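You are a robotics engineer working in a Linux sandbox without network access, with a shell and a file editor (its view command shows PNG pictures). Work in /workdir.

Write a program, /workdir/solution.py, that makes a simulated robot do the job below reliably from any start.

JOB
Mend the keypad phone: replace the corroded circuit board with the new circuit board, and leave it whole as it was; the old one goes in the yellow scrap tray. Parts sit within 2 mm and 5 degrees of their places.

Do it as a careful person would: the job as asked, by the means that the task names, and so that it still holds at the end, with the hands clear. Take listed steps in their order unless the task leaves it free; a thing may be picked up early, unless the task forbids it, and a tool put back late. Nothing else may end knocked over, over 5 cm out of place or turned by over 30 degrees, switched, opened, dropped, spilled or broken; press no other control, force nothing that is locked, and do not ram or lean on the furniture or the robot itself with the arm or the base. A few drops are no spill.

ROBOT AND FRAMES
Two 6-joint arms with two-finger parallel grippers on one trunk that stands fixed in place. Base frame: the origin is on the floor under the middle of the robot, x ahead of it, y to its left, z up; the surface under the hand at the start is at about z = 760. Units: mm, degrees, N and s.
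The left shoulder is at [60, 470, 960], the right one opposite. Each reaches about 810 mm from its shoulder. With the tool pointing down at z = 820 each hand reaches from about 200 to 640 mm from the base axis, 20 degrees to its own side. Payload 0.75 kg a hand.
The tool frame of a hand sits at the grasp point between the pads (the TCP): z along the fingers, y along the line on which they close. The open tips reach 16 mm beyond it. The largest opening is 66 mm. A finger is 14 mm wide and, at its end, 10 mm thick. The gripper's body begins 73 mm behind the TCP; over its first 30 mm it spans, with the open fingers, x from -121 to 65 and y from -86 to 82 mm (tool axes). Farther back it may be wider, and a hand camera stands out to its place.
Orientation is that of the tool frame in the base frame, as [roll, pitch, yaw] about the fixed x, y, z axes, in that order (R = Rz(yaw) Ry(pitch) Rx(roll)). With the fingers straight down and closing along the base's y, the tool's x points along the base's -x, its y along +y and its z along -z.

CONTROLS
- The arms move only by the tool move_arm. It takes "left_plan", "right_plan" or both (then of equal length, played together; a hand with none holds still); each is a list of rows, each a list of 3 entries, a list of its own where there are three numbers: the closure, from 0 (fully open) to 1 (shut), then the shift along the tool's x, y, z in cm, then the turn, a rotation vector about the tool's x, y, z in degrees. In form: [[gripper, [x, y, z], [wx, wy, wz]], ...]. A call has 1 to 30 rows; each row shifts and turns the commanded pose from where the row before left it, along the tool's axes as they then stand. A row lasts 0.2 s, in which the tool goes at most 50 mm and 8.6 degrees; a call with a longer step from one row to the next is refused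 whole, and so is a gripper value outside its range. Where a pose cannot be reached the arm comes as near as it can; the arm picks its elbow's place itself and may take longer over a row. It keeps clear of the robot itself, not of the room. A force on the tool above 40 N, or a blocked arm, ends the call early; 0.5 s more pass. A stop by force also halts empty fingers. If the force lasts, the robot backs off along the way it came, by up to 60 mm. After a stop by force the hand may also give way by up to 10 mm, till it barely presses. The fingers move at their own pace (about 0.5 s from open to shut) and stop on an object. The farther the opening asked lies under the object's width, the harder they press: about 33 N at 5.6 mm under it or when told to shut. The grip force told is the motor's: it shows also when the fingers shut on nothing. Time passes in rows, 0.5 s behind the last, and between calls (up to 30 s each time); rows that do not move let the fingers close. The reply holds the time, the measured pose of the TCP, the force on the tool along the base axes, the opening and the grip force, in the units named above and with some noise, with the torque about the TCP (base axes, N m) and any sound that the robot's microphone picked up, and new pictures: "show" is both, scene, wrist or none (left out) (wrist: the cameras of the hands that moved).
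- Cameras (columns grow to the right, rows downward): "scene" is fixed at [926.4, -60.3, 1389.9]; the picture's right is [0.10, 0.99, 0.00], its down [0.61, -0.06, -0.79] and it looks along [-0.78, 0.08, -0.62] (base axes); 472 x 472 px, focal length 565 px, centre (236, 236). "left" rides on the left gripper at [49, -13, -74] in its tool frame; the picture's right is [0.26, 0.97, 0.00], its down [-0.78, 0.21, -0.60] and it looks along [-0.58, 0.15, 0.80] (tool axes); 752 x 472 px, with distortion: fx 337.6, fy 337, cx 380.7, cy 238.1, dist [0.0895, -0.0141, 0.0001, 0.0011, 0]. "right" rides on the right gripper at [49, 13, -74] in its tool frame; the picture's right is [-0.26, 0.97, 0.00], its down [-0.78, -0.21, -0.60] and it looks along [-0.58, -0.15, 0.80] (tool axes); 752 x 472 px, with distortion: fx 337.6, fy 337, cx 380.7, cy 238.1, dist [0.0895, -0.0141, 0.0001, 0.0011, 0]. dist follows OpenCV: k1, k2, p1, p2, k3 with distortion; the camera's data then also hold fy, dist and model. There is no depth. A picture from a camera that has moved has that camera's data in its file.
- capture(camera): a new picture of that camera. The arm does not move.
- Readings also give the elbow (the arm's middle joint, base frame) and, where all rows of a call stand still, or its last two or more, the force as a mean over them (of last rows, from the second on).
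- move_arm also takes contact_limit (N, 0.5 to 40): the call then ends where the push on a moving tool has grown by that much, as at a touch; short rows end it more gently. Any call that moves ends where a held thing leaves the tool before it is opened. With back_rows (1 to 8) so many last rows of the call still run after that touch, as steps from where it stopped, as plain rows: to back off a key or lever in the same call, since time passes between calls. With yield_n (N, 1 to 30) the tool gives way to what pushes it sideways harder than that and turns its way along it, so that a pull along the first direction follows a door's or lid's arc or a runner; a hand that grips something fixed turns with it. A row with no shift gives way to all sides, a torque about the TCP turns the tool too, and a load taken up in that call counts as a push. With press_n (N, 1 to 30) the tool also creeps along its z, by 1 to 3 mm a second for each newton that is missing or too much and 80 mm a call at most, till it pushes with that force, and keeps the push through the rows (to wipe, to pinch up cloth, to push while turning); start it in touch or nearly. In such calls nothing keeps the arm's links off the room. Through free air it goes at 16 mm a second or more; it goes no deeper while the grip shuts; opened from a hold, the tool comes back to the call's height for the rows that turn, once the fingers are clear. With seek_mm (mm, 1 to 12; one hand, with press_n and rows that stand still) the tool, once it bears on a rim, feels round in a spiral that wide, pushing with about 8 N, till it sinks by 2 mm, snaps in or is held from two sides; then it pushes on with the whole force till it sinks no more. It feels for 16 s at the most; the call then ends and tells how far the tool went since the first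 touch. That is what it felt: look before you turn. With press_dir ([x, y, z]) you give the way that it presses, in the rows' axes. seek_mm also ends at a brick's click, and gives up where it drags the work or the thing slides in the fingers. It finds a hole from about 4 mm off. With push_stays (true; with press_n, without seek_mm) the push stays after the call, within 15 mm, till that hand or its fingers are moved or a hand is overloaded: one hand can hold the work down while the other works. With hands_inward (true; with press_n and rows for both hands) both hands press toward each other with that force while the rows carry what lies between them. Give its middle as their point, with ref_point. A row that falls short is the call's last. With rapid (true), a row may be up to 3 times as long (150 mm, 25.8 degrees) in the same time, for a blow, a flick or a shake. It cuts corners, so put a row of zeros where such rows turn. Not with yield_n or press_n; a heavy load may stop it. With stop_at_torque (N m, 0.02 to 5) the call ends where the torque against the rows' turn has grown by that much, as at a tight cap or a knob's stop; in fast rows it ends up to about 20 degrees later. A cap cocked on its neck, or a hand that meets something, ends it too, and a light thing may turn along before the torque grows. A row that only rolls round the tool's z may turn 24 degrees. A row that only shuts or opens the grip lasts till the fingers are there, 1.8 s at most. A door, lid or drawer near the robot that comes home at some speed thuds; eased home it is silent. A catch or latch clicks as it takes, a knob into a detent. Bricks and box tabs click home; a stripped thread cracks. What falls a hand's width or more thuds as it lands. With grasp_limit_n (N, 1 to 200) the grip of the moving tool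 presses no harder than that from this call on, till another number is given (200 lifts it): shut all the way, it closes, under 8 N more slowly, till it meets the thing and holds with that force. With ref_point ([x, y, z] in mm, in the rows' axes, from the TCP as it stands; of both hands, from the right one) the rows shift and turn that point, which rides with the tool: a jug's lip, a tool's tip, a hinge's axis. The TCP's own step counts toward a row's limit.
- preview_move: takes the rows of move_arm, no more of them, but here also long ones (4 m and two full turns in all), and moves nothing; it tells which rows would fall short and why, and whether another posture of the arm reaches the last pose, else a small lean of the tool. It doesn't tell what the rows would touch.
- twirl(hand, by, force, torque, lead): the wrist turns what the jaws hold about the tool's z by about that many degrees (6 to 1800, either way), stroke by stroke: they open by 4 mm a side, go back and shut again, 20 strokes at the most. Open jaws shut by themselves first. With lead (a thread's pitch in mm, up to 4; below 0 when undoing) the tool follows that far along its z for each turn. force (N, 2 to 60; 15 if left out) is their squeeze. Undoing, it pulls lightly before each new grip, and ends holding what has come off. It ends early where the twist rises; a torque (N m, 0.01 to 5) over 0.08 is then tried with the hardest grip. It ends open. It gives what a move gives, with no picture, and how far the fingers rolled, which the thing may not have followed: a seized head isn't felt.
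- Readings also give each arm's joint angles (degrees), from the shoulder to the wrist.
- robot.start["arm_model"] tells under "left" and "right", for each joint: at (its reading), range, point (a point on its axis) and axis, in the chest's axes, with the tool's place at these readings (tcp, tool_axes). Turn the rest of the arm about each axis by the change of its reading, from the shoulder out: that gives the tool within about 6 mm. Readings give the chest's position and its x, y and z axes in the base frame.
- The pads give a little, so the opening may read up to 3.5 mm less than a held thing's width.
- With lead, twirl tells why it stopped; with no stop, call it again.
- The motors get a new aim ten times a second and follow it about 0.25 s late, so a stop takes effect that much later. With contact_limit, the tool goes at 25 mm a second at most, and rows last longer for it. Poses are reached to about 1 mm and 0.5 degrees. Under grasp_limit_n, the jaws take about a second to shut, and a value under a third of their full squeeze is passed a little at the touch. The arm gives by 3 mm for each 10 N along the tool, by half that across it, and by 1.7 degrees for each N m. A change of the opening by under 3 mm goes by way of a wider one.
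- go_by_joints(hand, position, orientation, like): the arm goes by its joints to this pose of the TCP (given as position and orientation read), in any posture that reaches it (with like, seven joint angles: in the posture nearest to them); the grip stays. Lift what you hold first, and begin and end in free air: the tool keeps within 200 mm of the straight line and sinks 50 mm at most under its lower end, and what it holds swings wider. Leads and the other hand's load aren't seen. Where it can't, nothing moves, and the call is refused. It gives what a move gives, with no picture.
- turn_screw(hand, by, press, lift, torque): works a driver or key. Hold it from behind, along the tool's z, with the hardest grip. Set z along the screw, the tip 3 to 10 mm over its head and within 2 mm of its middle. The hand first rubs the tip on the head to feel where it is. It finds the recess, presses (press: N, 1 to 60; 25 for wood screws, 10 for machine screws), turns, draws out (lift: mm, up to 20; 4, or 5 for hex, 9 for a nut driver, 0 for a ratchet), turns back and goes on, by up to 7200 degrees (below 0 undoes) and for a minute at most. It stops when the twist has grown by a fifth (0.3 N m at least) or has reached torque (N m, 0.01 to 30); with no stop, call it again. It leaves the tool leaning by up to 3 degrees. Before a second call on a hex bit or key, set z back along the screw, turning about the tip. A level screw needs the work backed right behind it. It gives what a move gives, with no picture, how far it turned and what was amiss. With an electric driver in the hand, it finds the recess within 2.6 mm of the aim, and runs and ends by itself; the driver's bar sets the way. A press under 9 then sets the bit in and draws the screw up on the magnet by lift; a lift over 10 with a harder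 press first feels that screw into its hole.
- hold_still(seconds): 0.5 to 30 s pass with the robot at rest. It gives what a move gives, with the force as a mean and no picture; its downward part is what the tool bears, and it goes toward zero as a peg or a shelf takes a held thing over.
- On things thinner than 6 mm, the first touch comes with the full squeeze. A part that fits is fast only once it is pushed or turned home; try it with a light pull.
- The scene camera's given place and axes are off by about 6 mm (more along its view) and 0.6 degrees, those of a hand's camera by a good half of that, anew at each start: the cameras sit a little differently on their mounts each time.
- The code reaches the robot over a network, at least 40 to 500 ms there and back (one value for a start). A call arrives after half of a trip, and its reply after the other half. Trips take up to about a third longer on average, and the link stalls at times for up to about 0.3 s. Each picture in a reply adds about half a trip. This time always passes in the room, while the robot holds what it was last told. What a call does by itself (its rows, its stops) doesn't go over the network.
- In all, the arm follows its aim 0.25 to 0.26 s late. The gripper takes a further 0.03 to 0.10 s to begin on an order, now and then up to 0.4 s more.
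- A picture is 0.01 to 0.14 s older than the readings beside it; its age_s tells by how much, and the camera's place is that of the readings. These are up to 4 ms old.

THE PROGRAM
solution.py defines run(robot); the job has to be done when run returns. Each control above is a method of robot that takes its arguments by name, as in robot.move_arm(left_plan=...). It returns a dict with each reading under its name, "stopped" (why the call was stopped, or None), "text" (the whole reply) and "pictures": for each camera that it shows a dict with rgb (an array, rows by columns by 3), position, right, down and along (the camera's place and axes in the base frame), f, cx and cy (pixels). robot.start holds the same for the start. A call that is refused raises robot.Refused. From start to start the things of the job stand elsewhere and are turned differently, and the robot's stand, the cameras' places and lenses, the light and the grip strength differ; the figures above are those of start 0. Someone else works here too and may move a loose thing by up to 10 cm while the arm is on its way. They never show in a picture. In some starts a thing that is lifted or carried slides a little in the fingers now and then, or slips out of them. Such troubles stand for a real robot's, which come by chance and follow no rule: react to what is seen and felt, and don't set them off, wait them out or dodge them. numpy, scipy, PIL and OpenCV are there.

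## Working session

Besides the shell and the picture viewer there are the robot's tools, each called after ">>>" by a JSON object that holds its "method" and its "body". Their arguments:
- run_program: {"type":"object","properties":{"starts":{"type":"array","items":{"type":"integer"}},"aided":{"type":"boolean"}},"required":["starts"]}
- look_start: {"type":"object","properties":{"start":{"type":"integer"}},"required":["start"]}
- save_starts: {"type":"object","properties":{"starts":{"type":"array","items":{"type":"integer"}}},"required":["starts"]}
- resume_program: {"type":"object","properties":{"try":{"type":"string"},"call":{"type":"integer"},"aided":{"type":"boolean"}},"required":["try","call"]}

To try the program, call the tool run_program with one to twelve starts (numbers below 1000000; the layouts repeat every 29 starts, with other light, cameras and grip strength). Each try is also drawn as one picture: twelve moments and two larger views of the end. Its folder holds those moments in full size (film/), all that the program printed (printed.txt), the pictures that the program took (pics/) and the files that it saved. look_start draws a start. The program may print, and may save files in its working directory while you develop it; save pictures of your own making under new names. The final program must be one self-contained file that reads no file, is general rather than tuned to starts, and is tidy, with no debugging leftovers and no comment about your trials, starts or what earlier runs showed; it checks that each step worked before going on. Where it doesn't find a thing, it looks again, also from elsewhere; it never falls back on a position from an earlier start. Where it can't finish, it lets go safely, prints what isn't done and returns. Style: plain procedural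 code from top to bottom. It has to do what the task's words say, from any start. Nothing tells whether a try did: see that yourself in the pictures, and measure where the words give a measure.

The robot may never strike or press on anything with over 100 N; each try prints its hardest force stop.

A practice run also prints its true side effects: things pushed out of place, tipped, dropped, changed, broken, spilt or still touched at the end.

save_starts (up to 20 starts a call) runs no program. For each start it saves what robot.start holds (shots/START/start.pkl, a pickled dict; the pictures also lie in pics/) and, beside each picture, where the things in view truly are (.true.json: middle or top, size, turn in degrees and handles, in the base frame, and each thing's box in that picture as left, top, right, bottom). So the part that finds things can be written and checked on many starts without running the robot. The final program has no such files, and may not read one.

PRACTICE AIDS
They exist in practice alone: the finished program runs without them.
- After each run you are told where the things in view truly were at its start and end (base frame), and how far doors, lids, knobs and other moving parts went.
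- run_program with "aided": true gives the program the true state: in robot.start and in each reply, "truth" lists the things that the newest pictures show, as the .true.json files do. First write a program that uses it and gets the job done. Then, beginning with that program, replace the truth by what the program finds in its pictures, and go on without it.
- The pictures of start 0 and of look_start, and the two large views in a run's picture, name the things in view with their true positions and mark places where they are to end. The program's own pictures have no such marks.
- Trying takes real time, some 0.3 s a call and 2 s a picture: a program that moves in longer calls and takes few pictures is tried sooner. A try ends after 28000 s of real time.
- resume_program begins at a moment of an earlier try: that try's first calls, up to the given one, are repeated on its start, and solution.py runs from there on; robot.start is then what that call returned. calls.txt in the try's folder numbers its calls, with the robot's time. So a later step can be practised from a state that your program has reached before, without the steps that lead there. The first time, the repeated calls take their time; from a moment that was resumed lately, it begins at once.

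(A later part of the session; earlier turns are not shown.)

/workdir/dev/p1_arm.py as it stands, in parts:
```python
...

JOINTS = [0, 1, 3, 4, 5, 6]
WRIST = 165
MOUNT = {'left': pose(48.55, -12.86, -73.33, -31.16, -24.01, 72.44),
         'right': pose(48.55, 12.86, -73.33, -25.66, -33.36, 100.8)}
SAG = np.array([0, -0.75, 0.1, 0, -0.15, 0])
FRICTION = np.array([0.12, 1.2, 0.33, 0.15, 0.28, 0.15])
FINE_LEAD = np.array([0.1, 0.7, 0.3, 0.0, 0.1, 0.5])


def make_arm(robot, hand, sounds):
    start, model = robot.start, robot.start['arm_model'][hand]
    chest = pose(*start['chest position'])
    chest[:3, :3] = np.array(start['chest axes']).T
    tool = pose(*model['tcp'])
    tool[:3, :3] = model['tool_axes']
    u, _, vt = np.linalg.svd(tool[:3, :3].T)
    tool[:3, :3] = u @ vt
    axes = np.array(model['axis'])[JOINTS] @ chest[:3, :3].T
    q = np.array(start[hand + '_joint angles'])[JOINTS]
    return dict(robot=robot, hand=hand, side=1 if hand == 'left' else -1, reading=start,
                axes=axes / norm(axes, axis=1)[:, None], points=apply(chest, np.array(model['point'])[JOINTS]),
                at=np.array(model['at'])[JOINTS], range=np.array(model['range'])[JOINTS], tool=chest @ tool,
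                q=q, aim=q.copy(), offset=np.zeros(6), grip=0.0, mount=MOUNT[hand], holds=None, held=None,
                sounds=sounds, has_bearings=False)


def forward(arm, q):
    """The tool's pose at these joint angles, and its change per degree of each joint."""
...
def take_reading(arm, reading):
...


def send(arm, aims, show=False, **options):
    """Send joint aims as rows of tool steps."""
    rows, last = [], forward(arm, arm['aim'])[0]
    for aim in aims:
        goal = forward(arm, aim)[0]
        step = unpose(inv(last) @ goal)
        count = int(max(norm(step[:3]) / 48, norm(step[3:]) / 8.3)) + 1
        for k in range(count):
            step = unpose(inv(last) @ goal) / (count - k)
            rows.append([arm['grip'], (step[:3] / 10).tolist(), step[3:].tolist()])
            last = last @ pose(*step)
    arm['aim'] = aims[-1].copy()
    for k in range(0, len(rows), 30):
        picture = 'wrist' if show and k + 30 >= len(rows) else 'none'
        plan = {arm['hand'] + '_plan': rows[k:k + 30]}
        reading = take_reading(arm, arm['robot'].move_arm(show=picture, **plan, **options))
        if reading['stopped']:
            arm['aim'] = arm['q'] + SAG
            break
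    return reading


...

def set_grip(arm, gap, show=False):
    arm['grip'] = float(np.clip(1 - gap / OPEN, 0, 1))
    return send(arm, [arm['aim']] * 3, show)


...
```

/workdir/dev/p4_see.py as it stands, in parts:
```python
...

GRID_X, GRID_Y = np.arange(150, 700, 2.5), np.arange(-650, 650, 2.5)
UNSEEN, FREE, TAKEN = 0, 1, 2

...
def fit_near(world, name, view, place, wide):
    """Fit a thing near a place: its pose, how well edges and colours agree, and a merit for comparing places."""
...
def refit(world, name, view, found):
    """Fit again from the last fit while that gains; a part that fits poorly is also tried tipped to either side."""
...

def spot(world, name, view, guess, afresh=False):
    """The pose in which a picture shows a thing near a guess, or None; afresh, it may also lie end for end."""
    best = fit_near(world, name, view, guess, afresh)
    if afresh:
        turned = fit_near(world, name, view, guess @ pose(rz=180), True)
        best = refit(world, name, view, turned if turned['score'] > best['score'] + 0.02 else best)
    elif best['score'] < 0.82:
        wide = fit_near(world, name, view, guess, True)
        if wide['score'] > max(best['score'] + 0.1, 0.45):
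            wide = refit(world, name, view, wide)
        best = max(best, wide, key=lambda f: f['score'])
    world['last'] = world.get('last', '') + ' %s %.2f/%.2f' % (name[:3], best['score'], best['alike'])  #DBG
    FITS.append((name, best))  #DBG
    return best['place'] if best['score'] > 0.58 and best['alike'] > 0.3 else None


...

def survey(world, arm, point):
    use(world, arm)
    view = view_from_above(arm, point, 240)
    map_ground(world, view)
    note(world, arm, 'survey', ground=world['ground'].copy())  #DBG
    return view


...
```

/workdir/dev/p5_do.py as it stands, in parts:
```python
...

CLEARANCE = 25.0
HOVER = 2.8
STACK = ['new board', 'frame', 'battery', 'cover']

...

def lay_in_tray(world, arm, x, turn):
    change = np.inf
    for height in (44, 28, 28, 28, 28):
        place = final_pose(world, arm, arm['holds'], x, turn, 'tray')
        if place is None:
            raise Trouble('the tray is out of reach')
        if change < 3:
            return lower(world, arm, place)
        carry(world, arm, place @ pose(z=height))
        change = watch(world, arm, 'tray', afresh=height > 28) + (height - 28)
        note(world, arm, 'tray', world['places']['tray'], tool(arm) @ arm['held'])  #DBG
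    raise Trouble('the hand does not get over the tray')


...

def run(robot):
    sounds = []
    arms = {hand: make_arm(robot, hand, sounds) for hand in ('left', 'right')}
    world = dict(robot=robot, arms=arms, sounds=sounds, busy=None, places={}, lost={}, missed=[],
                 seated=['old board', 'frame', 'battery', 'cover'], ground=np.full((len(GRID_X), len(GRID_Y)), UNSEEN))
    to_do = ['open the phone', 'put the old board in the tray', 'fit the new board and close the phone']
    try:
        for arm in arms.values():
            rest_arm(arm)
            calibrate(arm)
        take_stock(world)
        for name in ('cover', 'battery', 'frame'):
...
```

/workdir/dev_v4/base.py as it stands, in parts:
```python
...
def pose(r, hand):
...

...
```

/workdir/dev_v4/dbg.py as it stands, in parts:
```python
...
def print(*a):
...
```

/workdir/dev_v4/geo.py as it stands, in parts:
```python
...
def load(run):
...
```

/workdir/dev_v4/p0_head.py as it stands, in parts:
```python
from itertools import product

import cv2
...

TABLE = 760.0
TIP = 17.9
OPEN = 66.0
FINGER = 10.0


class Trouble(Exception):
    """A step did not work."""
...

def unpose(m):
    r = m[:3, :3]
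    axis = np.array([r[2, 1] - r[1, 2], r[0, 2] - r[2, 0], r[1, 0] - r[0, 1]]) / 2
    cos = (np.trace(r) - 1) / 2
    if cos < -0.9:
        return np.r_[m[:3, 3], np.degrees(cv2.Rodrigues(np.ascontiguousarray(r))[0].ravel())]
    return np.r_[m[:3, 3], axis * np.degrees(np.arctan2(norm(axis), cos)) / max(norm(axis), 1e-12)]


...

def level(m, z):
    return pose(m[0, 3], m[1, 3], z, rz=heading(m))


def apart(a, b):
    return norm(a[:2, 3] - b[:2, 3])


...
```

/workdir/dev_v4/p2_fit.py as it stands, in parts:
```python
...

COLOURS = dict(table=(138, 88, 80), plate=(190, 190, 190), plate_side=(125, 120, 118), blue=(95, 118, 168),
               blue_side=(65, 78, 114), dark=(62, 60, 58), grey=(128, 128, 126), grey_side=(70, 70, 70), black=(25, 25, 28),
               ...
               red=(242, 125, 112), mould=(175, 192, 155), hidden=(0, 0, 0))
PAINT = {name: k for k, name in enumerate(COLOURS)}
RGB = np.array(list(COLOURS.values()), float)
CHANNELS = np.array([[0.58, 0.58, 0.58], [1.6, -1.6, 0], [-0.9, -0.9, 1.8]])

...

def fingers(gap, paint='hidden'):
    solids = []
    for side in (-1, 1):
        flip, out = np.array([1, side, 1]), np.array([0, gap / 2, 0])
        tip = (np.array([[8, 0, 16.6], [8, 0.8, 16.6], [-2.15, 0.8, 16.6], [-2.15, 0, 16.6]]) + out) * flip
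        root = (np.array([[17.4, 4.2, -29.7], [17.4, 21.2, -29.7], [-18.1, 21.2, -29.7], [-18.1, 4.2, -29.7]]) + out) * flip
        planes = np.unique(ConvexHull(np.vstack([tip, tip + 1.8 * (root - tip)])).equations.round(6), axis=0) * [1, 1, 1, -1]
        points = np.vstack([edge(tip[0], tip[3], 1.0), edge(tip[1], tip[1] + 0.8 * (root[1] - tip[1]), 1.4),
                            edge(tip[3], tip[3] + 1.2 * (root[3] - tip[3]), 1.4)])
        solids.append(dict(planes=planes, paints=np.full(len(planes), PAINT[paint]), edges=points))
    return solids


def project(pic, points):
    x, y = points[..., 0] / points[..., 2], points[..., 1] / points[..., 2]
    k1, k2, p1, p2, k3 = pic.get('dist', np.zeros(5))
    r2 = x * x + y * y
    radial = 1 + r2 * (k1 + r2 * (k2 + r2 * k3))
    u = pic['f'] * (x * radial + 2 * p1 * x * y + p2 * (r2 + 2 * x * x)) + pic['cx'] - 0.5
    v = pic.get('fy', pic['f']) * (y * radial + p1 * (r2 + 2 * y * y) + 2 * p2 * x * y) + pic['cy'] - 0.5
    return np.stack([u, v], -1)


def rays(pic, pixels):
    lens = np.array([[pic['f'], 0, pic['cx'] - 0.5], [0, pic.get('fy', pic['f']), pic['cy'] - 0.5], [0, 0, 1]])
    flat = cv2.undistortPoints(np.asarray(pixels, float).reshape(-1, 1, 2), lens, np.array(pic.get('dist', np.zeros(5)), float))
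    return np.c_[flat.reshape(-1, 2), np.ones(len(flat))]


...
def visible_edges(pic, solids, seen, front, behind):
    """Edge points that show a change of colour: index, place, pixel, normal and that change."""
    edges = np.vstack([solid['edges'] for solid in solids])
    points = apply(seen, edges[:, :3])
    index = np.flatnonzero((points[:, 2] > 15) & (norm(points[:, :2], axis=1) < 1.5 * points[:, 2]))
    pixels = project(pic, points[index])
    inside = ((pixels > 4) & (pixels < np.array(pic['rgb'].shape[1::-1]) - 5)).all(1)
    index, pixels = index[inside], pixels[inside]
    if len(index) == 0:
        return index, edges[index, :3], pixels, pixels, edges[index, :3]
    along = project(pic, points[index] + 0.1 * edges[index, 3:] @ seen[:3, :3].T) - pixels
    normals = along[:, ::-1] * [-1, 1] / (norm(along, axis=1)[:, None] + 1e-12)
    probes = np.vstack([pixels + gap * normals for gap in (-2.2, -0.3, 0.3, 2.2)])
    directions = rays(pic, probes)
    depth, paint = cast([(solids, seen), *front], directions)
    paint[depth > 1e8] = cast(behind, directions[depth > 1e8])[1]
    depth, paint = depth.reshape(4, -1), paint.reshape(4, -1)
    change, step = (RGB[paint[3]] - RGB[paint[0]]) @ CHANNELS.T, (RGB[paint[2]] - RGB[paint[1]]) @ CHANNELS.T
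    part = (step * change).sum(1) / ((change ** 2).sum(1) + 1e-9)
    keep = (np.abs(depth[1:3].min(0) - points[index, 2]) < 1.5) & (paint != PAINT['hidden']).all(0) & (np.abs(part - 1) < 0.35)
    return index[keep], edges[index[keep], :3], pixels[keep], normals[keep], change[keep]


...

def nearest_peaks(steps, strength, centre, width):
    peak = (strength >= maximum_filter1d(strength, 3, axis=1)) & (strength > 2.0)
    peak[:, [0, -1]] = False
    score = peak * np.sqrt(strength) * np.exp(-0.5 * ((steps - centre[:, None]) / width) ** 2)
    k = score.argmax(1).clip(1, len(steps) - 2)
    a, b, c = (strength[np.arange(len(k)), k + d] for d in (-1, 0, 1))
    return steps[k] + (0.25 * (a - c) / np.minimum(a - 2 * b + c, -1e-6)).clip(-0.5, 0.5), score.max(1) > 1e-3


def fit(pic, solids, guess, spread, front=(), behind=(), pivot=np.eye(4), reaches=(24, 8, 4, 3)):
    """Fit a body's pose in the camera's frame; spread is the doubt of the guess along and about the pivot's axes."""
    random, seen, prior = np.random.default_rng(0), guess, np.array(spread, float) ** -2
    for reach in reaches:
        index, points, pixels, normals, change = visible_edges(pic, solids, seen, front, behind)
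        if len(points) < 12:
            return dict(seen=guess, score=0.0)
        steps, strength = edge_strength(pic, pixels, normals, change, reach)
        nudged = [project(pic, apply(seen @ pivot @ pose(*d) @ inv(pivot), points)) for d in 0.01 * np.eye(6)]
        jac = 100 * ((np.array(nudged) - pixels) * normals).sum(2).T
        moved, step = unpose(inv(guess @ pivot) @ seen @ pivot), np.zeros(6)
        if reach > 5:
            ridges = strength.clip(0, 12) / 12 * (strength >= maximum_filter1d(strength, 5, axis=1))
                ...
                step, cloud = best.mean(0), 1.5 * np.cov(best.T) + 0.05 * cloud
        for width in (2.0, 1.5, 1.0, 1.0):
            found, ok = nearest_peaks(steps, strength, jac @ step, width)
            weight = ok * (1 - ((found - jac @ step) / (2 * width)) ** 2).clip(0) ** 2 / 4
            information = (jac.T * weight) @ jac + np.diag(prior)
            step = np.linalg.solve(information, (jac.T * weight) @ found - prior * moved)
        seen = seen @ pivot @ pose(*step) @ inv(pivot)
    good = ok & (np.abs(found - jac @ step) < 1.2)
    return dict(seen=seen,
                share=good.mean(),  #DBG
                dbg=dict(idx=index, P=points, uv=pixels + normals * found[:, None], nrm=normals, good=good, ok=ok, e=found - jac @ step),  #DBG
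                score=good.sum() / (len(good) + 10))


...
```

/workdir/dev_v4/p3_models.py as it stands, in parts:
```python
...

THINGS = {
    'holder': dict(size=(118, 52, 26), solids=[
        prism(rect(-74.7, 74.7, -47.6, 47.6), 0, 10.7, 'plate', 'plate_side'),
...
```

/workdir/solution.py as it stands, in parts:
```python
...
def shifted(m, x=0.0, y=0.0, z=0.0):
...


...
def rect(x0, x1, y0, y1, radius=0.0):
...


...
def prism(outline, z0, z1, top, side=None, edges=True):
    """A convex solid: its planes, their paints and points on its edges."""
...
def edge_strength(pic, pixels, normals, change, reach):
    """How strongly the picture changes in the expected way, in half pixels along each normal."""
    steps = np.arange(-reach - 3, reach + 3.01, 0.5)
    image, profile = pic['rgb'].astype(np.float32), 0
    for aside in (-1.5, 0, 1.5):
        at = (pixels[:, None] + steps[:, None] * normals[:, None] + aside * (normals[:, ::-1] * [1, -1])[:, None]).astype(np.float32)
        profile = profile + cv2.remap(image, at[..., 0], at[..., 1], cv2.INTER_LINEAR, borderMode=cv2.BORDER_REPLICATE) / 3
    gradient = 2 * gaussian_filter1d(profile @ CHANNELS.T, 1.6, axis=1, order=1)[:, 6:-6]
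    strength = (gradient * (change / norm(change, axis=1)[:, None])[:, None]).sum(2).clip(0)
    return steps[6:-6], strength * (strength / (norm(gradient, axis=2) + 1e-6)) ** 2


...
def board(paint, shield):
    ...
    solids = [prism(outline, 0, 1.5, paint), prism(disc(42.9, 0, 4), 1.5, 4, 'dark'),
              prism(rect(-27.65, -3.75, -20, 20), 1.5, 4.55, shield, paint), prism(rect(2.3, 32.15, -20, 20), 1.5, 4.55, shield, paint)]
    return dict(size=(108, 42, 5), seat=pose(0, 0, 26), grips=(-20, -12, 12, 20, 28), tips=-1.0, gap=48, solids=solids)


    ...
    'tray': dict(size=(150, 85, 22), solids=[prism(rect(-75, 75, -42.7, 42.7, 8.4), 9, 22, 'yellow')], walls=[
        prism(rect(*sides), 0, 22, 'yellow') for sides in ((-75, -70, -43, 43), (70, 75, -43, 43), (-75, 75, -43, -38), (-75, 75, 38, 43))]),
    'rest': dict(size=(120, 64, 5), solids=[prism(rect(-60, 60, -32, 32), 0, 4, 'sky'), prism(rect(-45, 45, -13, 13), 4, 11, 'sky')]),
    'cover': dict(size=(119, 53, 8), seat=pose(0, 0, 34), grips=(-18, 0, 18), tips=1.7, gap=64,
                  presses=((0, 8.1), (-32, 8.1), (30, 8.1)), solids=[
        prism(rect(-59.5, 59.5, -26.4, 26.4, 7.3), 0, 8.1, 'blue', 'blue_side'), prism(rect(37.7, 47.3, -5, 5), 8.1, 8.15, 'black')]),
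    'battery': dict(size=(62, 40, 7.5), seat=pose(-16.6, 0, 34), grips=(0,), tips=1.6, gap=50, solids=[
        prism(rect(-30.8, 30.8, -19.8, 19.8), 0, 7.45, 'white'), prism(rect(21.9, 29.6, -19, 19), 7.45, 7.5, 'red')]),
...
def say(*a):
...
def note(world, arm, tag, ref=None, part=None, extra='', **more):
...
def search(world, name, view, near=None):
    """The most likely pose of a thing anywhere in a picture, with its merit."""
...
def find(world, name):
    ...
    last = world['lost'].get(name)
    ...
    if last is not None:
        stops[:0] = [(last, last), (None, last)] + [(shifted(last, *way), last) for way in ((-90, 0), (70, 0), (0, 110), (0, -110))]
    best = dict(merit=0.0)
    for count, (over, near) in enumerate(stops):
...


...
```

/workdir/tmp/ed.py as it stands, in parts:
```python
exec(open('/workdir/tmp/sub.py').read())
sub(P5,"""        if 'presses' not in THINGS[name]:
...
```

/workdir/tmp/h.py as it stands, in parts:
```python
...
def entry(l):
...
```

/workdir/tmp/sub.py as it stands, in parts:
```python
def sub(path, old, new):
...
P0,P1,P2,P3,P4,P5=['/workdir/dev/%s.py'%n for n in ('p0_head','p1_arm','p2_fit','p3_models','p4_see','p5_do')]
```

```bash
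cd /workdir; cat > tmp/q3.py <<'E'
exec(open('/workdir/tmp/h.py').read())
L=pickle.load(open('/workdir/runs/039_start73/log.pkl','rb'))
w,view=entry(L[68])
guess=L[67]['places']['new board']
print(unpose(guess), unpose(L[68]['places']['new board']))
w['places']['new board']=guess
a=fit_near(w,'new board',view,guess,True); b=fit_near(w,'new board',view,guess@pose(rz=180),True)
print(a['score'],unpose(a['place']),b['score'],unpose(b['place']))
best=refit(w,'new board',view,b if b['score']>a['score']+.02 else a); print(best['score'],unpose(best['place']))
t=fit_near(w,'new board',view,best['place']@pose(rz=180),True); print(t['score'],unpose(t['place']))
E
python tmp/q3.py; grep -n "new" runs/039_start73/trace.txt | head -5 | cut -c1-200
```

```text
[496.46 155.81 779.92   2.76   1.62   5.9 ] [ 485.21  164.91  763.76   -1.25   -1.   -174.4 ]
0.4072398190045249 [493.24 165.47 765.16  -6.45   2.12   5.8 ] 0.5594713656387665 [ 491.64  165.76  762.22   -3.99    1.78 -174.06]
0.6434426229508197 [ 485.18  164.9   763.82   -1.23   -1.53 -174.43]
0.9392523364485982 [487.81 165.66 760.96   2.32   2.06   6.01]
5:find new board False  new m1.07 0.87/0.69 [496.5 155.8 779.9   2.8   1.6   5.9]
85:PLAN new board seat left -20 0 direct 1.3 short 0.0
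86: 68  341 l look   [  25.1   12.2   98.3   -0.6   -1.1 -179.7] F [ 3. -2.  1.] o 48.1   new 0.64/0.83 res 0.84/0.88 new 0.64/0.83 new board moved 22 slope 1.1
87: 69  350 l take24 [ 1.5 -2.6 23.3  2.7 -1.  -0.1] F [1. 0. 0.] o 48.1   new 0.66/0.77 
88: 70  352 l take9  [0.8 0.3 7.3 0.  0.2 0.2] F [ 1. -1.  0.] o 48.1   new 0.61/0.76 
```

```bash
cd /workdir; cp -r dev dev_v5; cat tmp/sub.py; cat > tmp/ed1.py <<'E'
exec(open('/workdir/tmp/sub.py').read())
sub(P4, '''    best = fit_near(world, name, view, guess, afresh)
    if afresh:
        turned = fit_near(world, name, view, guess @ pose(rz=180), True)
        best = refit(world, name, view, turned if turned['score'] > best['score'] + 0.02 else best)
    elif''', '''    best = fit_near(world, name, view, guess, afresh)
    if afresh:
        best = either_end(world, name, view, best, guess)
        if best['score'] < 0.82:
            best = either_end(world, name, view, best, best['place'])
    elif''')
sub(P4, '''def spot(world, name''', '''def either_end(world, name, view, found, place):
    """Refine a fit, or the fit of the thing lying end for end at a place if that is better."""
    turned = fit_near(world, name, view, place @ pose(rz=180), True)
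    return refit(world, name, view, turned if turned['score'] > found['score'] + 0.02 else found)


def spot(world, name''')
sub(P4, '''    return best['place'] if best['score'] > 0.58 and best['alike'] > 0.3 else None''',
 '''    in_hand = name in view[2]
    return best['place'] if best['score'] > 0.58 and (in_hand or best['alike'] > 0.3) else None''')
sub(P1, '''        reading = take_reading(arm, arm['robot'].move_arm(show=picture, **plan, **options))
''', '''        try:
            reading = take_reading(arm, robot.move_arm(show=picture, **plan, **options))
        except robot.Refused as refusal:
            arm['aim'] = arm['q'] + SAG
            raise Trouble('a move of the %s hand was refused: %s' % (arm['hand'], refusal))
''')
sub(P1, '''    rows, last = [], forward(arm, arm['aim'])[0]
''', '''    robot, rows, last = arm['robot'], [], forward(arm, arm['aim'])[0]
''')
sub(P2, '''    return dict(seen=seen,
                share=good.mean(),  #DBG
                dbg=dict(idx=index, P=points, uv=pixels + normals * found[:, None], nrm=normals, good=good, ok=ok, e=found - jac @ step),  #DBG
                score=good.sum() / (len(good) + 10))''',
'''    return dict(seen=seen, share=good.mean(), dbg=dict(P=points, uv=pixels + normals * found[:, None], nrm=normals, good=good, ok=ok, e=found - jac @ step), score=good.sum() / (len(good) + 10))  #DBG
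    return dict(seen=seen, score=good.sum() / (len(good) + 10))''')
sub(P2, '''    """Edge points that show a change of colour: index, place, pixel, normal and that change."""''',
        '''    """Edge points that show a change of colour: place, pixel, normal and that change."""''')
sub(P2, "return index, edges[index, :3], pixels, pixels, edges[index, :3]", "return edges[index, :3], pixels, pixels, edges[index, :3]")
sub(P2, "return index[keep], edges[index[keep], :3]", "return edges[index[keep], :3]")
sub(P2, "index, points, pixels, normals, change = visible_edges", "points, pixels, normals, change = visible_edges")
E
python tmp/ed1.py; python tmp/q3.py; cat >> tmp/q3.py <<'E'
print(unpose(spot(w,'new board',view,guess,True)), w['last'])
E
python tmp/q3.py | tail -1; grep -l Traceback runs/03[4-9]*/trace.txt
```

```text
def sub(path, old, new):
    s=open(path).read(); assert s.count(old)==1, (s.count(old), old); open(path,'w').write(s.replace(old,new))
def redef(path, name, new):
    import re
    s=open(path).read(); i=s.index('def %s('%name); m=re.search(r'\n\n\n(?=\S)',s[i:]); j=i+m.start() if m else len(s.rstrip())
    open(path,'w').write(s[:i]+new.strip('\n')+s[j:])
P0,P1,P2,P3,P4,P5=['/workdir/dev/%s.py'%n for n in ('p0_head','p1_arm','p2_fit','p3_models','p4_see','p5_do')]
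[496.46 155.81 779.92   2.76   1.62   5.9 ] [ 485.21  164.91  763.76   -1.25   -1.   -174.4 ]
0.4072398190045249 [493.24 165.47 765.16  -6.45   2.12   5.8 ] 0.5594713656387665 [ 491.64  165.76  762.22   -3.99    1.78 -174.06]
0.6434426229508197 [ 485.18  164.9   763.82   -1.23   -1.53 -174.43]
0.9392523364485982 [487.81 165.66 760.96   2.32   2.06   6.01]
[487.81 165.66 760.96   2.32   2.06   6.01]  new 0.94/0.91
```

```bash
cd /workdir; cat > tmp/ed2.py <<'E'
exec(open('/workdir/tmp/sub.py').read())
sub(P0, 'from itertools import product\n', '''"""Mend the keypad phone: swap its corroded circuit board for the new one.

The cover, the battery and the frame are lifted off and laid on bare table, the old board goes into the scrap tray,
and the new board, the frame, the battery and the cover are seated in turn. Things are found by fitting models of them
to the edges in a picture. The arms' readings are too rough for this work, so each grasp and each seating is steered by
the hand camera and looked at again afterwards; a catch counts as shut once its snap has been heard.
"""
from itertools import product
''')
sub(P0, '''TABLE = 760.0
TIP = 17.9
OPEN = 66.0
FINGER = 10.0
''', '''TABLE = 760.0   # height of the table top
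TIP = 17.9      # from the TCP to the fingertips
OPEN = 66.0     # largest opening
FINGER = 10.0   # thickness of a finger
''')
sub(P0, '''JOINTS = [0, 1, 3, 4, 5, 6]
WRIST = 165
MOUNT = {'left': pose(48.55, -12.86, -73.33, -31.16, -24.01, 72.44),
         'right': pose(48.55, 12.86, -73.33, -25.66, -33.36, 100.8)}
SAG = np.array([0, -0.75, 0.1, 0, -0.15, 0])
FRICTION = np.array([0.12, 1.2, 0.33, 0.15, 0.28, 0.15])
FINE_LEAD = np.array([0.1, 0.7, 0.3, 0.0, 0.1, 0.5])
''', '''JOINTS = [0, 1, 3, 4, 5, 6]                                # the joints that move, of the seven that are read
WRIST = 165                                                # the largest roll of the wrist that is planned
SAG = np.array([0, -0.75, 0.1, 0, -0.15, 0])               # aim less angle of each joint at rest
FRICTION = np.array([0.12, 1.2, 0.33, 0.15, 0.28, 0.15])   # how far each joint trails its aim
FINE_LEAD = np.array([0.1, 0.7, 0.3, 0.0, 0.1, 0.5])       # the share of that which is made up for in a short move

# The hand cameras' nominal poses in the tool frame.
MOUNT = {'left': pose(48.55, -12.86, -73.33, -31.16, -24.01, 72.44),
         'right': pose(48.55, 12.86, -73.33, -25.66, -33.36, 100.8)}
''')
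sub(P0, '''def unpose(m):
''', '''def unpose(m):
    """A pose as its position and rotation vector."""
''')
sub(P0, '''def level(m, z):
''', '''def level(m, z):
    """The pose set upright at a height."""
''')
sub(P0, '''def apart(a, b):
''', '''def apart(a, b):
    """The level distance between two poses."""
''')
sub(P1, '''def make_arm(robot, hand, sounds):
''' if False else '''def set_grip(arm, gap, show=False):
''', '''def set_grip(arm, gap, show=False):
''')
sub(P0 if 'def make_arm' in open(P0).read() else P1, '''def make_arm(robot, hand, sounds):
''', '''def make_arm(robot, hand, sounds):
    """An arm's model and state: joint readings q, their aims and their offset from the truth, and what it holds."""
''')
sub(P2, '''PAINT = {name''', '''PAINT = {name''')
sub(P2, '''CHANNELS = np.array([[0.58, 0.58, 0.58], [1.6, -1.6, 0], [-0.9, -0.9, 1.8]])''',
        '''CHANNELS = np.array([[0.58, 0.58, 0.58], [1.6, -1.6, 0], [-0.9, -0.9, 1.8]])   # brightness, red to green, yellow to blue''')
sub(P2, '''def fingers(gap, paint='hidden'):
''', '''def fingers(gap, paint='hidden'):
    """The two fingers as solids in the tool frame."""
''')
sub(P2, '''def project(pic, points):
''', '''def project(pic, points):
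    """The pixels of points in the camera's frame."""
''')
sub(P2, '''def rays(pic, pixels):
''', '''def rays(pic, pixels):
    """The lines of sight of pixels, at unit depth."""
''')
sub(P2, '''def nearest_peaks(steps, strength, centre, width):
''', '''def nearest_peaks(steps, strength, centre, width):
    """Along each normal, the strongest edge near the expected place, and whether there is one."""
''')
sub(P3, '''THINGS = {
''', '''# Of a part: seat is its pose in the holder, grips are the places along it where it may be taken, tips is the fingertips'
# height then and gap their opening; presses are the points at which it is pressed into its catches.
THINGS = {
''')
sub(P4, '''GRID_X, GRID_Y = np.arange(150, 700, 2.5), np.arange(-650, 650, 2.5)
''', '''GRID_X, GRID_Y = np.arange(150, 700, 2.5), np.arange(-650, 650, 2.5)   # the cells of the ground map
''')
sub(P4, '''def survey(world, arm, point):
''', '''def survey(world, arm, point):
    """Look down on a point from high up, and add what is seen to the ground map."""
''')
sub(P5, '''CLEARANCE = 25.0
HOVER = 2.8
''', '''CLEARANCE = 25.0   # of a carried part over the phone
HOVER = 2.8        # of a part over its seat when it is let go
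''')
sub(P5, '''def lay_in_tray(world, arm, x, turn):
''', '''def lay_in_tray(world, arm, x, turn):
    """Bring the held part over the tray by eye, and lay it in."""
''')
sub(P5, '''def run(robot):
    sounds = []
''', '''def run(robot):
    """The world holds the poses of loose things (places), the parts in the phone (seated) and where things were lost."""
    sounds = []
''')
E
python tmp/ed2.py
cat > dev/final.sh <<'E'
cd /workdir/dev; cat p0_head.py p1_arm.py p2_fit.py p3_models.py p4_see.py p5_do.py | grep -v '#DBG' > ../solution.py
E
sh dev/final.sh; python - <<'E'
import ast,re,builtins,collections
src=open('/workdir/solution.py').read(); t=ast.parse(src)
print(len(src.split('\n')), max(map(len,src.split('\n'))), sum(len(l)>130 for l in src.split('\n')))
print('blank3', len(re.findall(r'\n\n\n\n',src)), 'trail', len(re.findall(r' +\n',src)))
top=set()
for n in t.body:
    if isinstance(n,(ast.FunctionDef,ast.ClassDef)): top.add(n.name)
    elif isinstance(n,ast.Assign): top|={x.id for x in ast.walk(n) if isinstance(x,ast.Name) and isinstance(x.ctx,ast.Store)}
    elif isinstance(n,(ast.Import,ast.ImportFrom)): top|={a.asname or a.name for a in n.names}
loads=collections.Counter(x.id for x in ast.walk(t) if isinstance(x,ast.Name) and isinstance(x.ctx,ast.Load))
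print('unused top',[n for n in top if not loads[n]])
for f in t.body:
    if isinstance(f,ast.FunctionDef):
        st={x.id for x in ast.walk(f) if isinstance(x,ast.Name) and isinstance(x.ctx,ast.Store)}|{a.arg for a in ast.walk(f) if isinstance(a,ast.arg)}|{x.name for x in ast.walk(f) if isinstance(x,(ast.FunctionDef,ast.ExceptHandler)) and x is not f and x.name}
        ld={x.id for x in ast.walk(f) if isinstance(x,ast.Name) and isinstance(x.ctx,ast.Load)}
        un=[s for s in st-ld if s!='_']; und=[s for s in ld-st-top if not hasattr(builtins,s)]; sh=[s for s in st&top]
        if un or und or sh: print(f.name,'unused',un,'undefined',und,'shadows',sh)
for k in re.findall(r"(\w+)=\(\d+, \d+, \d+\)",src[src.index('COLOURS = '):src.index('PAINT = ')]):
    if "'%s'"%k not in src: print('colour',k)
print([w for w in ('say(','note(','FITS',"'last'",'dump','open(','pickle','start ','trial','run 0') if w in src])
E
```

```text
1382 141 6
blank3 0 trail 0
unused top ['run']
pose unused [] undefined [] shadows ['x', 'y']
shifted unused [] undefined [] shadows ['x', 'y']
make_arm unused [] undefined [] shadows ['tool']
inverse unused [] undefined [] shadows ['inside']
send unused [] undefined [] shadows ['k', 'plan']
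dead_band unused [] undefined [] shadows ['reach']
move unused [] undefined [] shadows ['k']
rect unused [] undefined [] shadows ['corners', 'x', 'y']
disc unused [] undefined [] shadows ['x', 'y']
project unused [] undefined [] shadows ['x', 'y']
cast unused [] undefined [] shadows ['reach']
visible_edges unused [] undefined [] shadows ['inside']
edge_strength unused [] undefined [] shadows ['reach']
nearest_peaks unused [] undefined [] shadows ['k']
fit unused [] undefined [] shadows ['reach', 'cells']
likely_places unused [] undefined [] shadows ['k']
phone unused [] undefined [] shadows ['name']
corners unused [] undefined [] shadows ['name', 'x', 'y']
seat_of unused [] undefined [] shadows ['name']
place_of unused [] undefined [] shadows ['name']
surroundings unused [] undefined [] shadows ['name']
fit_near unused [] undefined [] shadows ['name']
refit unused [] undefined [] shadows ['name']
either_end unused [] undefined [] shadows ['name']
spot unused [] undefined [] shadows ['name']
search unused [] undefined [] shadows ['name']
locate unused [] undefined [] shadows ['name']
lose unused [] undefined [] shadows ['name']
watch unused [] undefined [] shadows ['name']
spans unused [] undefined [] shadows ['name']
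observe unused [] undefined [] shadows ['name']
find unused [] undefined [] shadows ['name', 'x', 'y']
find_all unused [] undefined [] shadows ['name']
grasp_pose unused [] undefined [] shadows ['name', 'x']
final_pose unused [] undefined [] shadows ['name', 'x']
inside unused [] undefined [] shadows ['name']
blocked unused [] undefined [] shadows ['name', 'x', 'y']
plan unused [] undefined [] shadows ['name', 'x']
covered unused [] undefined [] shadows ['name']
best_spot unused [] undefined [] shadows ['name', 'x', 'y']
free_spot unused [] undefined [] shadows ['name']
slide_way unused [] undefined [] shadows ['name']
look_at unused [] undefined [] shadows ['name']
inspect unused [] undefined [] shadows ['name']
unseat unused [] undefined [] shadows ['name']
touch_pose unused [] undefined [] shadows ['name']
slide unused [] undefined [] shadows ['name']
take unused [] undefined [] shadows ['name']
release unused [] undefined [] shadows ['name']
lay_in_tray unused [] undefined [] shadows ['x']
seat_error unused [] undefined [] shadows ['name']
lay_in_seat unused [] undefined [] shadows ['name']
loose_catches unused [] undefined [] shadows ['name']
press_home unused [] undefined [] shadows ['name', 'x']
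lies_at unused [] undefined [] shadows ['name']
bring unused [] undefined [] shadows ['name']
is_home unused [] undefined [] shadows ['name']
transfer unused [] undefined [] shadows ['name']
reassemble unused [] undefined [] shadows ['name']
run unused [] undefined [] shadows ['name']
colour table
['start ']Traceback (most recent call last):
  File "/workdir/tmp/ed2.py", line 20, in <module>
    sub(P0, '''JOINTS = [0, 1, 3, 4, 5, 6]
    ~~~^^^^^^^^^^^^^^^^^^^^^^^^^^^^^^^^^^^
    WRIST = 165
    ^^^^^^^^^^^
    ...<13 lines>...
             'right': pose(48.55, 12.86, -73.33, -25.66, -33.36, 100.8)}
             ^^^^^^^^^^^^^^^^^^^^^^^^^^^^^^^^^^^^^^^^^^^^^^^^^^^^^^^^^^^
    ''')
    ^^^^
  File "<string>", line 2, in sub
AssertionError: (0, "JOINTS = [0, 1, 3, 4, 5, 6]\nWRIST = 165\nMOUNT = {'left': pose(48.55, -12.86, -73.33, -31.16, -24.01, 72.44),\n         'right': pose(48.55, 12.86, -73.33, -25.66, -33.36, 100.8)}\nSAG = np.array([0, -0.75, 0.1, 0, -0.15, 0])\nFRICTION = np.array([0.12, 1.2, 0.33, 0.15, 0.28, 0.15])\nFINE_LEAD = np.array([0.1, 0.7, 0.3, 0.0, 0.1, 0.5])\n")
```

```bash
cd /workdir; python - <<'E'
s=open('tmp/ed2.py').read()
head="exec(open('/workdir/tmp/sub.py').read())\n"
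rest=s[s.index("sub(P0, '''JOINTS"):].replace("sub(P0, '''JOINTS","sub(P1, '''JOINTS")
open('tmp/ed2b.py','w').write(head+rest)
E
python tmp/ed2b.py
cat > tmp/ed3.py <<'E'
exec(open('/workdir/tmp/sub.py').read())
import re
def rename(path, fn, old, new):
    s=open(path).read(); i=s.index('def %s('%fn); m=re.search(r'\n\n\n(?=\S)',s[i:]); j=i+m.start() if m else len(s)
    lines=[l if l.strip().startswith('"""') else re.sub(r"(?<![\w'.])%s(?![\w'])"%old,new,l) for l in s[i:j].split('\n')]
    open(path,'w').write(s[:i]+'\n'.join(lines)+s[j:])
rename(P1,'make_arm','tool','tcp'); sub(P1,"tcp=chest @ tcp","tool=chest @ tcp")
rename(P1,'inverse','inside','in_range')
rename(P1,'send','plan','chunk')
rename(P1,'dead_band','reach','lever')
rename(P2,'rect','corners','centres')
rename(P2,'cast','reach','crossing')
rename(P2,'visible_edges','inside','shown')
rename(P2,'edge_strength','reach','span')
rename(P2,'fit','reach','span'); rename(P2,'fit','cells','slots')
E
python tmp/ed3.py; sh dev/final.sh; diff <(cat dev_v5/p[0-5]*.py | grep -v '#DBG') solution.py | grep '^[<>]' | grep -v '"""' | cut -c1-170; awk 'length>130 {print FILENAME": "FNR": "length}' solution.py
```

```text
> 
> The cover, the battery and the frame are lifted off and laid on bare table, the old board goes into the scrap tray,
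> and the new board, the frame, the battery and the cover are seated in turn. Things are found by fitting models of them
> to the edges in a picture. The arms' readings are too rough for this work, so each grasp and each seating is steered by
> the hand camera and looked at again afterwards; a catch counts as shut once its snap has been heard.
< TABLE = 760.0
< TIP = 17.9
< OPEN = 66.0
< FINGER = 10.0
> TABLE = 760.0   # height of the table top
> TIP = 17.9      # from the TCP to the fingertips
> OPEN = 66.0     # largest opening
> FINGER = 10.0   # thickness of a finger
< JOINTS = [0, 1, 3, 4, 5, 6]
< WRIST = 165
> JOINTS = [0, 1, 3, 4, 5, 6]                                # the joints that move, of the seven that are read
> WRIST = 165                                                # the largest roll of the wrist that is planned
> SAG = np.array([0, -0.75, 0.1, 0, -0.15, 0])               # aim less angle of each joint at rest
> FRICTION = np.array([0.12, 1.2, 0.33, 0.15, 0.28, 0.15])   # how far each joint trails its aim
> FINE_LEAD = np.array([0.1, 0.7, 0.3, 0.0, 0.1, 0.5])       # the share of that which is made up for in a short move
> 
> # The hand cameras' nominal poses in the tool frame.
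< SAG = np.array([0, -0.75, 0.1, 0, -0.15, 0])
< FRICTION = np.array([0.12, 1.2, 0.33, 0.15, 0.28, 0.15])
< FINE_LEAD = np.array([0.1, 0.7, 0.3, 0.0, 0.1, 0.5])
<     tool = pose(*model['tcp'])
<     tool[:3, :3] = model['tool_axes']
<     u, _, vt = np.linalg.svd(tool[:3, :3].T)
<     tool[:3, :3] = u @ vt
>     tcp = pose(*model['tcp'])
>     tcp[:3, :3] = model['tool_axes']
>     u, _, vt = np.linalg.svd(tcp[:3, :3].T)
>     tcp[:3, :3] = u @ vt
<                 at=np.array(model['at'])[JOINTS], range=np.array(model['range'])[JOINTS], tool=chest @ tool,
>                 at=np.array(model['at'])[JOINTS], range=np.array(model['range'])[JOINTS], tool=chest @ tcp,
<             inside = (q > arm['range'][:, 0] + 3).all() and (q < arm['range'][:, 1] - 3).all()
<             return q if inside and q[2] > least_bend else None
>             in_range = (q > arm['range'][:, 0] + 3).all() and (q < arm['range'][:, 1] - 3).all()
>             return q if in_range and q[2] > least_bend else None
<     rows, last = [], forward(arm, arm['aim'])[0]
>     robot, rows, last = arm['robot'], [], forward(arm, arm['aim'])[0]
<         plan = {arm['hand'] + '_plan': rows[k:k + 30]}
<         reading = take_reading(arm, arm['robot'].move_arm(show=picture, **plan, **options))
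>         chunk = {arm['hand'] + '_plan': rows[k:k + 30]}
>         try:
>             reading = take_reading(arm, robot.move_arm(show=picture, **chunk, **options))
>         except robot.Refused as refusal:
>             arm['aim'] = arm['q'] + SAG
>             raise Trouble('a move of the %s hand was refused: %s' % (arm['hand'], refusal))
<     reach = norm(forward(arm, q)[0][:2, 3] - arm['points'][0, :2])
<     return FRICTION * [1, 0.25 + reach / 690, 1, 1, 1, 1]
>     lever = norm(forward(arm, q)[0][:2, 3] - arm['points'][0, :2])
>     return FRICTION * [1, 0.25 + lever / 690, 1, 1, 1, 1]
< CHANNELS = np.array([[0.58, 0.58, 0.58], [1.6, -1.6, 0], [-0.9, -0.9, 1.8]])
> CHANNELS = np.array([[0.58, 0.58, 0.58], [1.6, -1.6, 0], [-0.9, -0.9, 1.8]])   # brightness, red to green, yellow to blue
<     corners = [(x1 - radius, y0 + radius), (x1 - radius, y1 - radius), (x0 + radius, y1 - radius), (x0 + radius, y0 + radius)]
>     centres = [(x1 - radius, y0 + radius), (x1 - radius, y1 - radius), (x0 + radius, y1 - radius), (x0 + radius, y0 + radius)]
<         return np.array(corners, float)
>         return np.array(centres, float)
<     return np.vstack([np.c_[x + radius * np.cos(a), y + radius * np.sin(a)] for (x, y), a in zip(corners, arcs)])
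>     return np.vstack([np.c_[x + radius * np.cos(a), y + radius * np.sin(a)] for (x, y), a in zip(centres, arcs)])
<             reach = (solid['planes'][:, 3] - normals @ origin) / rate
<             entry = np.where(rate < 0, reach, -1e9)
>             crossing = (solid['planes'][:, 3] - normals @ origin) / rate
>             entry = np.where(rate < 0, crossing, -1e9)
<             hit = (near < np.where(rate > 0, reach, 1e9).min(1)) & (near > 0) & (near < depth)
>             hit = (near < np.where(rate > 0, crossing, 1e9).min(1)) & (near > 0) & (near < depth)
<     inside = ((pixels > 4) & (pixels < np.array(pic['rgb'].shape[1::-1]) - 5)).all(1)
<     index, pixels = index[inside], pixels[inside]
>     shown = ((pixels > 4) & (pixels < np.array(pic['rgb'].shape[1::-1]) - 5)).all(1)
>     index, pixels = index[shown], pixels[shown]
<         return index, edges[index, :3], pixels, pixels, edges[index, :3]
>         return edges[index, :3], pixels, pixels, edges[index, :3]
<     return index[keep], edges[index[keep], :3], pixels[keep], normals[keep], change[keep]
>     return edges[index[keep], :3], pixels[keep], normals[keep], change[keep]
< def edge_strength(pic, pixels, normals, change, reach):
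> def edge_strength(pic, pixels, normals, change, span):
<     steps = np.arange(-reach - 3, reach + 3.01, 0.5)
>     steps = np.arange(-span - 3, span + 3.01, 0.5)
<     for reach in reaches:
<         index, points, pixels, normals, change = visible_edges(pic, solids, seen, front, behind)
>     for span in reaches:
>         points, pixels, normals, change = visible_edges(pic, solids, seen, front, behind)
<         steps, strength = edge_strength(pic, pixels, normals, change, reach)
>         steps, strength = edge_strength(pic, pixels, normals, change, span)
<         if reach > 5:
>         if span > 5:
<             cloud = inv(np.diag(prior) + jac.T @ jac / len(jac) / (reach / 2) ** 2)
<             for blur in np.geomspace(reach / 5, 1, 5):
>             cloud = inv(np.diag(prior) + jac.T @ jac / len(jac) / (span / 2) ** 2)
>             for blur in np.geomspace(span / 5, 1, 5):
<                 cells = np.rint(2 * (tries @ jac.T + reach) + 1).astype(int).clip(0, len(steps) + 1)
<                 score = reward[np.arange(len(jac)), cells].mean(1) - 0.005 * (tries + moved) ** 2 @ prior
>                 slots = np.rint(2 * (tries @ jac.T + span) + 1).astype(int).clip(0, len(steps) + 1)
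>                 score = reward[np.arange(len(jac)), slots].mean(1) - 0.005 * (tries + moved) ** 2 @ prior
<     return dict(seen=seen,
<                 score=good.sum() / (len(good) + 10))
>     return dict(seen=seen, score=good.sum() / (len(good) + 10))
> # Of a part: seat is its pose in the holder, grips are the places along it where it may be taken, tips is the fingertips'
> # height then and gap their opening; presses are the points at which it is pressed into its catches.
< GRID_X, GRID_Y = np.arange(150, 700, 2.5), np.arange(-650, 650, 2.5)
> GRID_X, GRID_Y = np.arange(150, 700, 2.5), np.arange(-650, 650, 2.5)   # the cells of the ground map
> def either_end(world, name, view, found, place):
>     turned = fit_near(world, name, view, place @ pose(rz=180), True)
>     return refit(world, name, view, turned if turned['score'] > found['score'] + 0.02 else found)
> 
> 
<         turned = fit_near(world, name, view, guess @ pose(rz=180), True)
<         best = refit(world, name, view, turned if turned['score'] > best['score'] + 0.02 else best)
>         best = either_end(world, name, view, best, guess)
>         if best['score'] < 0.82:
>             best = either_end(world, name, view, best, best['place'])
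<     return best['place'] if best['score'] > 0.58 and best['alike'] > 0.3 else None
>     in_hand = name in view[2]
>     return best['place'] if best['score'] > 0.58 and (in_hand or best['alike'] > 0.3) else None
< CLEARANCE = 25.0
< HOVER = 2.8
> CLEARANCE = 25.0   # of a carried part over the phone
> HOVER = 2.8        # of a part over its seat when it is let go
solution.py: 388: 133
solution.py: 506: 136
solution.py: 520: 141
solution.py: 521: 134
solution.py: 524: 134
solution.py: 848: 132
```

```bash
cd /workdir; cat > tmp/ed4.py <<'E'
exec(open('/workdir/tmp/sub.py').read())
sub(P2,"""        at = (pixels[:, None] + steps[:, None] * normals[:, None] + aside * (normals[:, ::-1] * [1, -1])[:, None]).astype(np.float32)
""","""        middles = pixels + aside * normals[:, ::-1] * [1, -1]
        at = (middles[:, None] + steps[:, None] * normals[:, None]).astype(np.float32)
""")
sub(P3,"""               prism(rect(-27.65, -3.75, -20, 20), 1.5, 4.55, shield, paint), prism(rect(2.3, 32.15, -20, 20), 1.5, 4.55, shield, paint)]
"""[1:],"""              prism(rect(-27.65, -3.75, -20, 20), 1.5, 4.55, shield, paint),
              prism(rect(2.3, 32.15, -20, 20), 1.5, 4.55, shield, paint)]
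""")
sub(P3,"""        prism(rect(*sides), 0, 22, 'yellow') for sides in ((-75, -70, -43, 43), (70, 75, -43, 43), (-75, 75, -43, -38), (-75, 75, 38, 43))]),
    'rest': dict(size=(120, 64, 5), solids=[prism(rect(-60, 60, -32, 32), 0, 4, 'sky'), prism(rect(-45, 45, -13, 13), 4, 11, 'sky')]),
""","""        prism(rect(*sides), 0, 22, 'yellow')
        for sides in ((-75, -70, -43, 43), (70, 75, -43, 43), (-75, 75, -43, -38), (-75, 75, 38, 43))]),
    'rest': dict(size=(120, 64, 5), solids=[
        prism(rect(-60, 60, -32, 32), 0, 4, 'sky'), prism(rect(-45, 45, -13, 13), 4, 11, 'sky')]),
""")
sub(P3,"""0, 8.1, 'blue', 'blue_side'), prism(rect(37.7""","""0, 8.1, 'blue', 'blue_side'),
        prism(rect(37.7""")
sub(P4,"""        stops[:0] = [(last, last), (None, last)] + [(shifted(last, *way), last) for way in ((-90, 0), (70, 0), (0, 110), (0, -110))]
""","""        around = [(shifted(last, *way), last) for way in ((-90, 0), (70, 0), (0, 110), (0, -110))]
        stops[:0] = [(last, last), (None, last)] + around
""")
E
python tmp/ed4.py; sh dev/final.sh; awk 'length>130' solution.py; python tmp/q3.py | tail -1; python -c "
import sys; sys.path.insert(0,'/workdir'); import solution; print('ok')"; rm -rf __pycache__; grep -n 'DBG\|say(\|note(\|FITS\|open(' solution.py; wc -l solution.py; md5sum solution.py
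```

```text
[487.81 165.66 760.96   2.32   2.06   6.01]  new 0.94/0.91
ok
1402 solution.py
26e5620fbb5510c663ee497fa1e57436  solution.py
```

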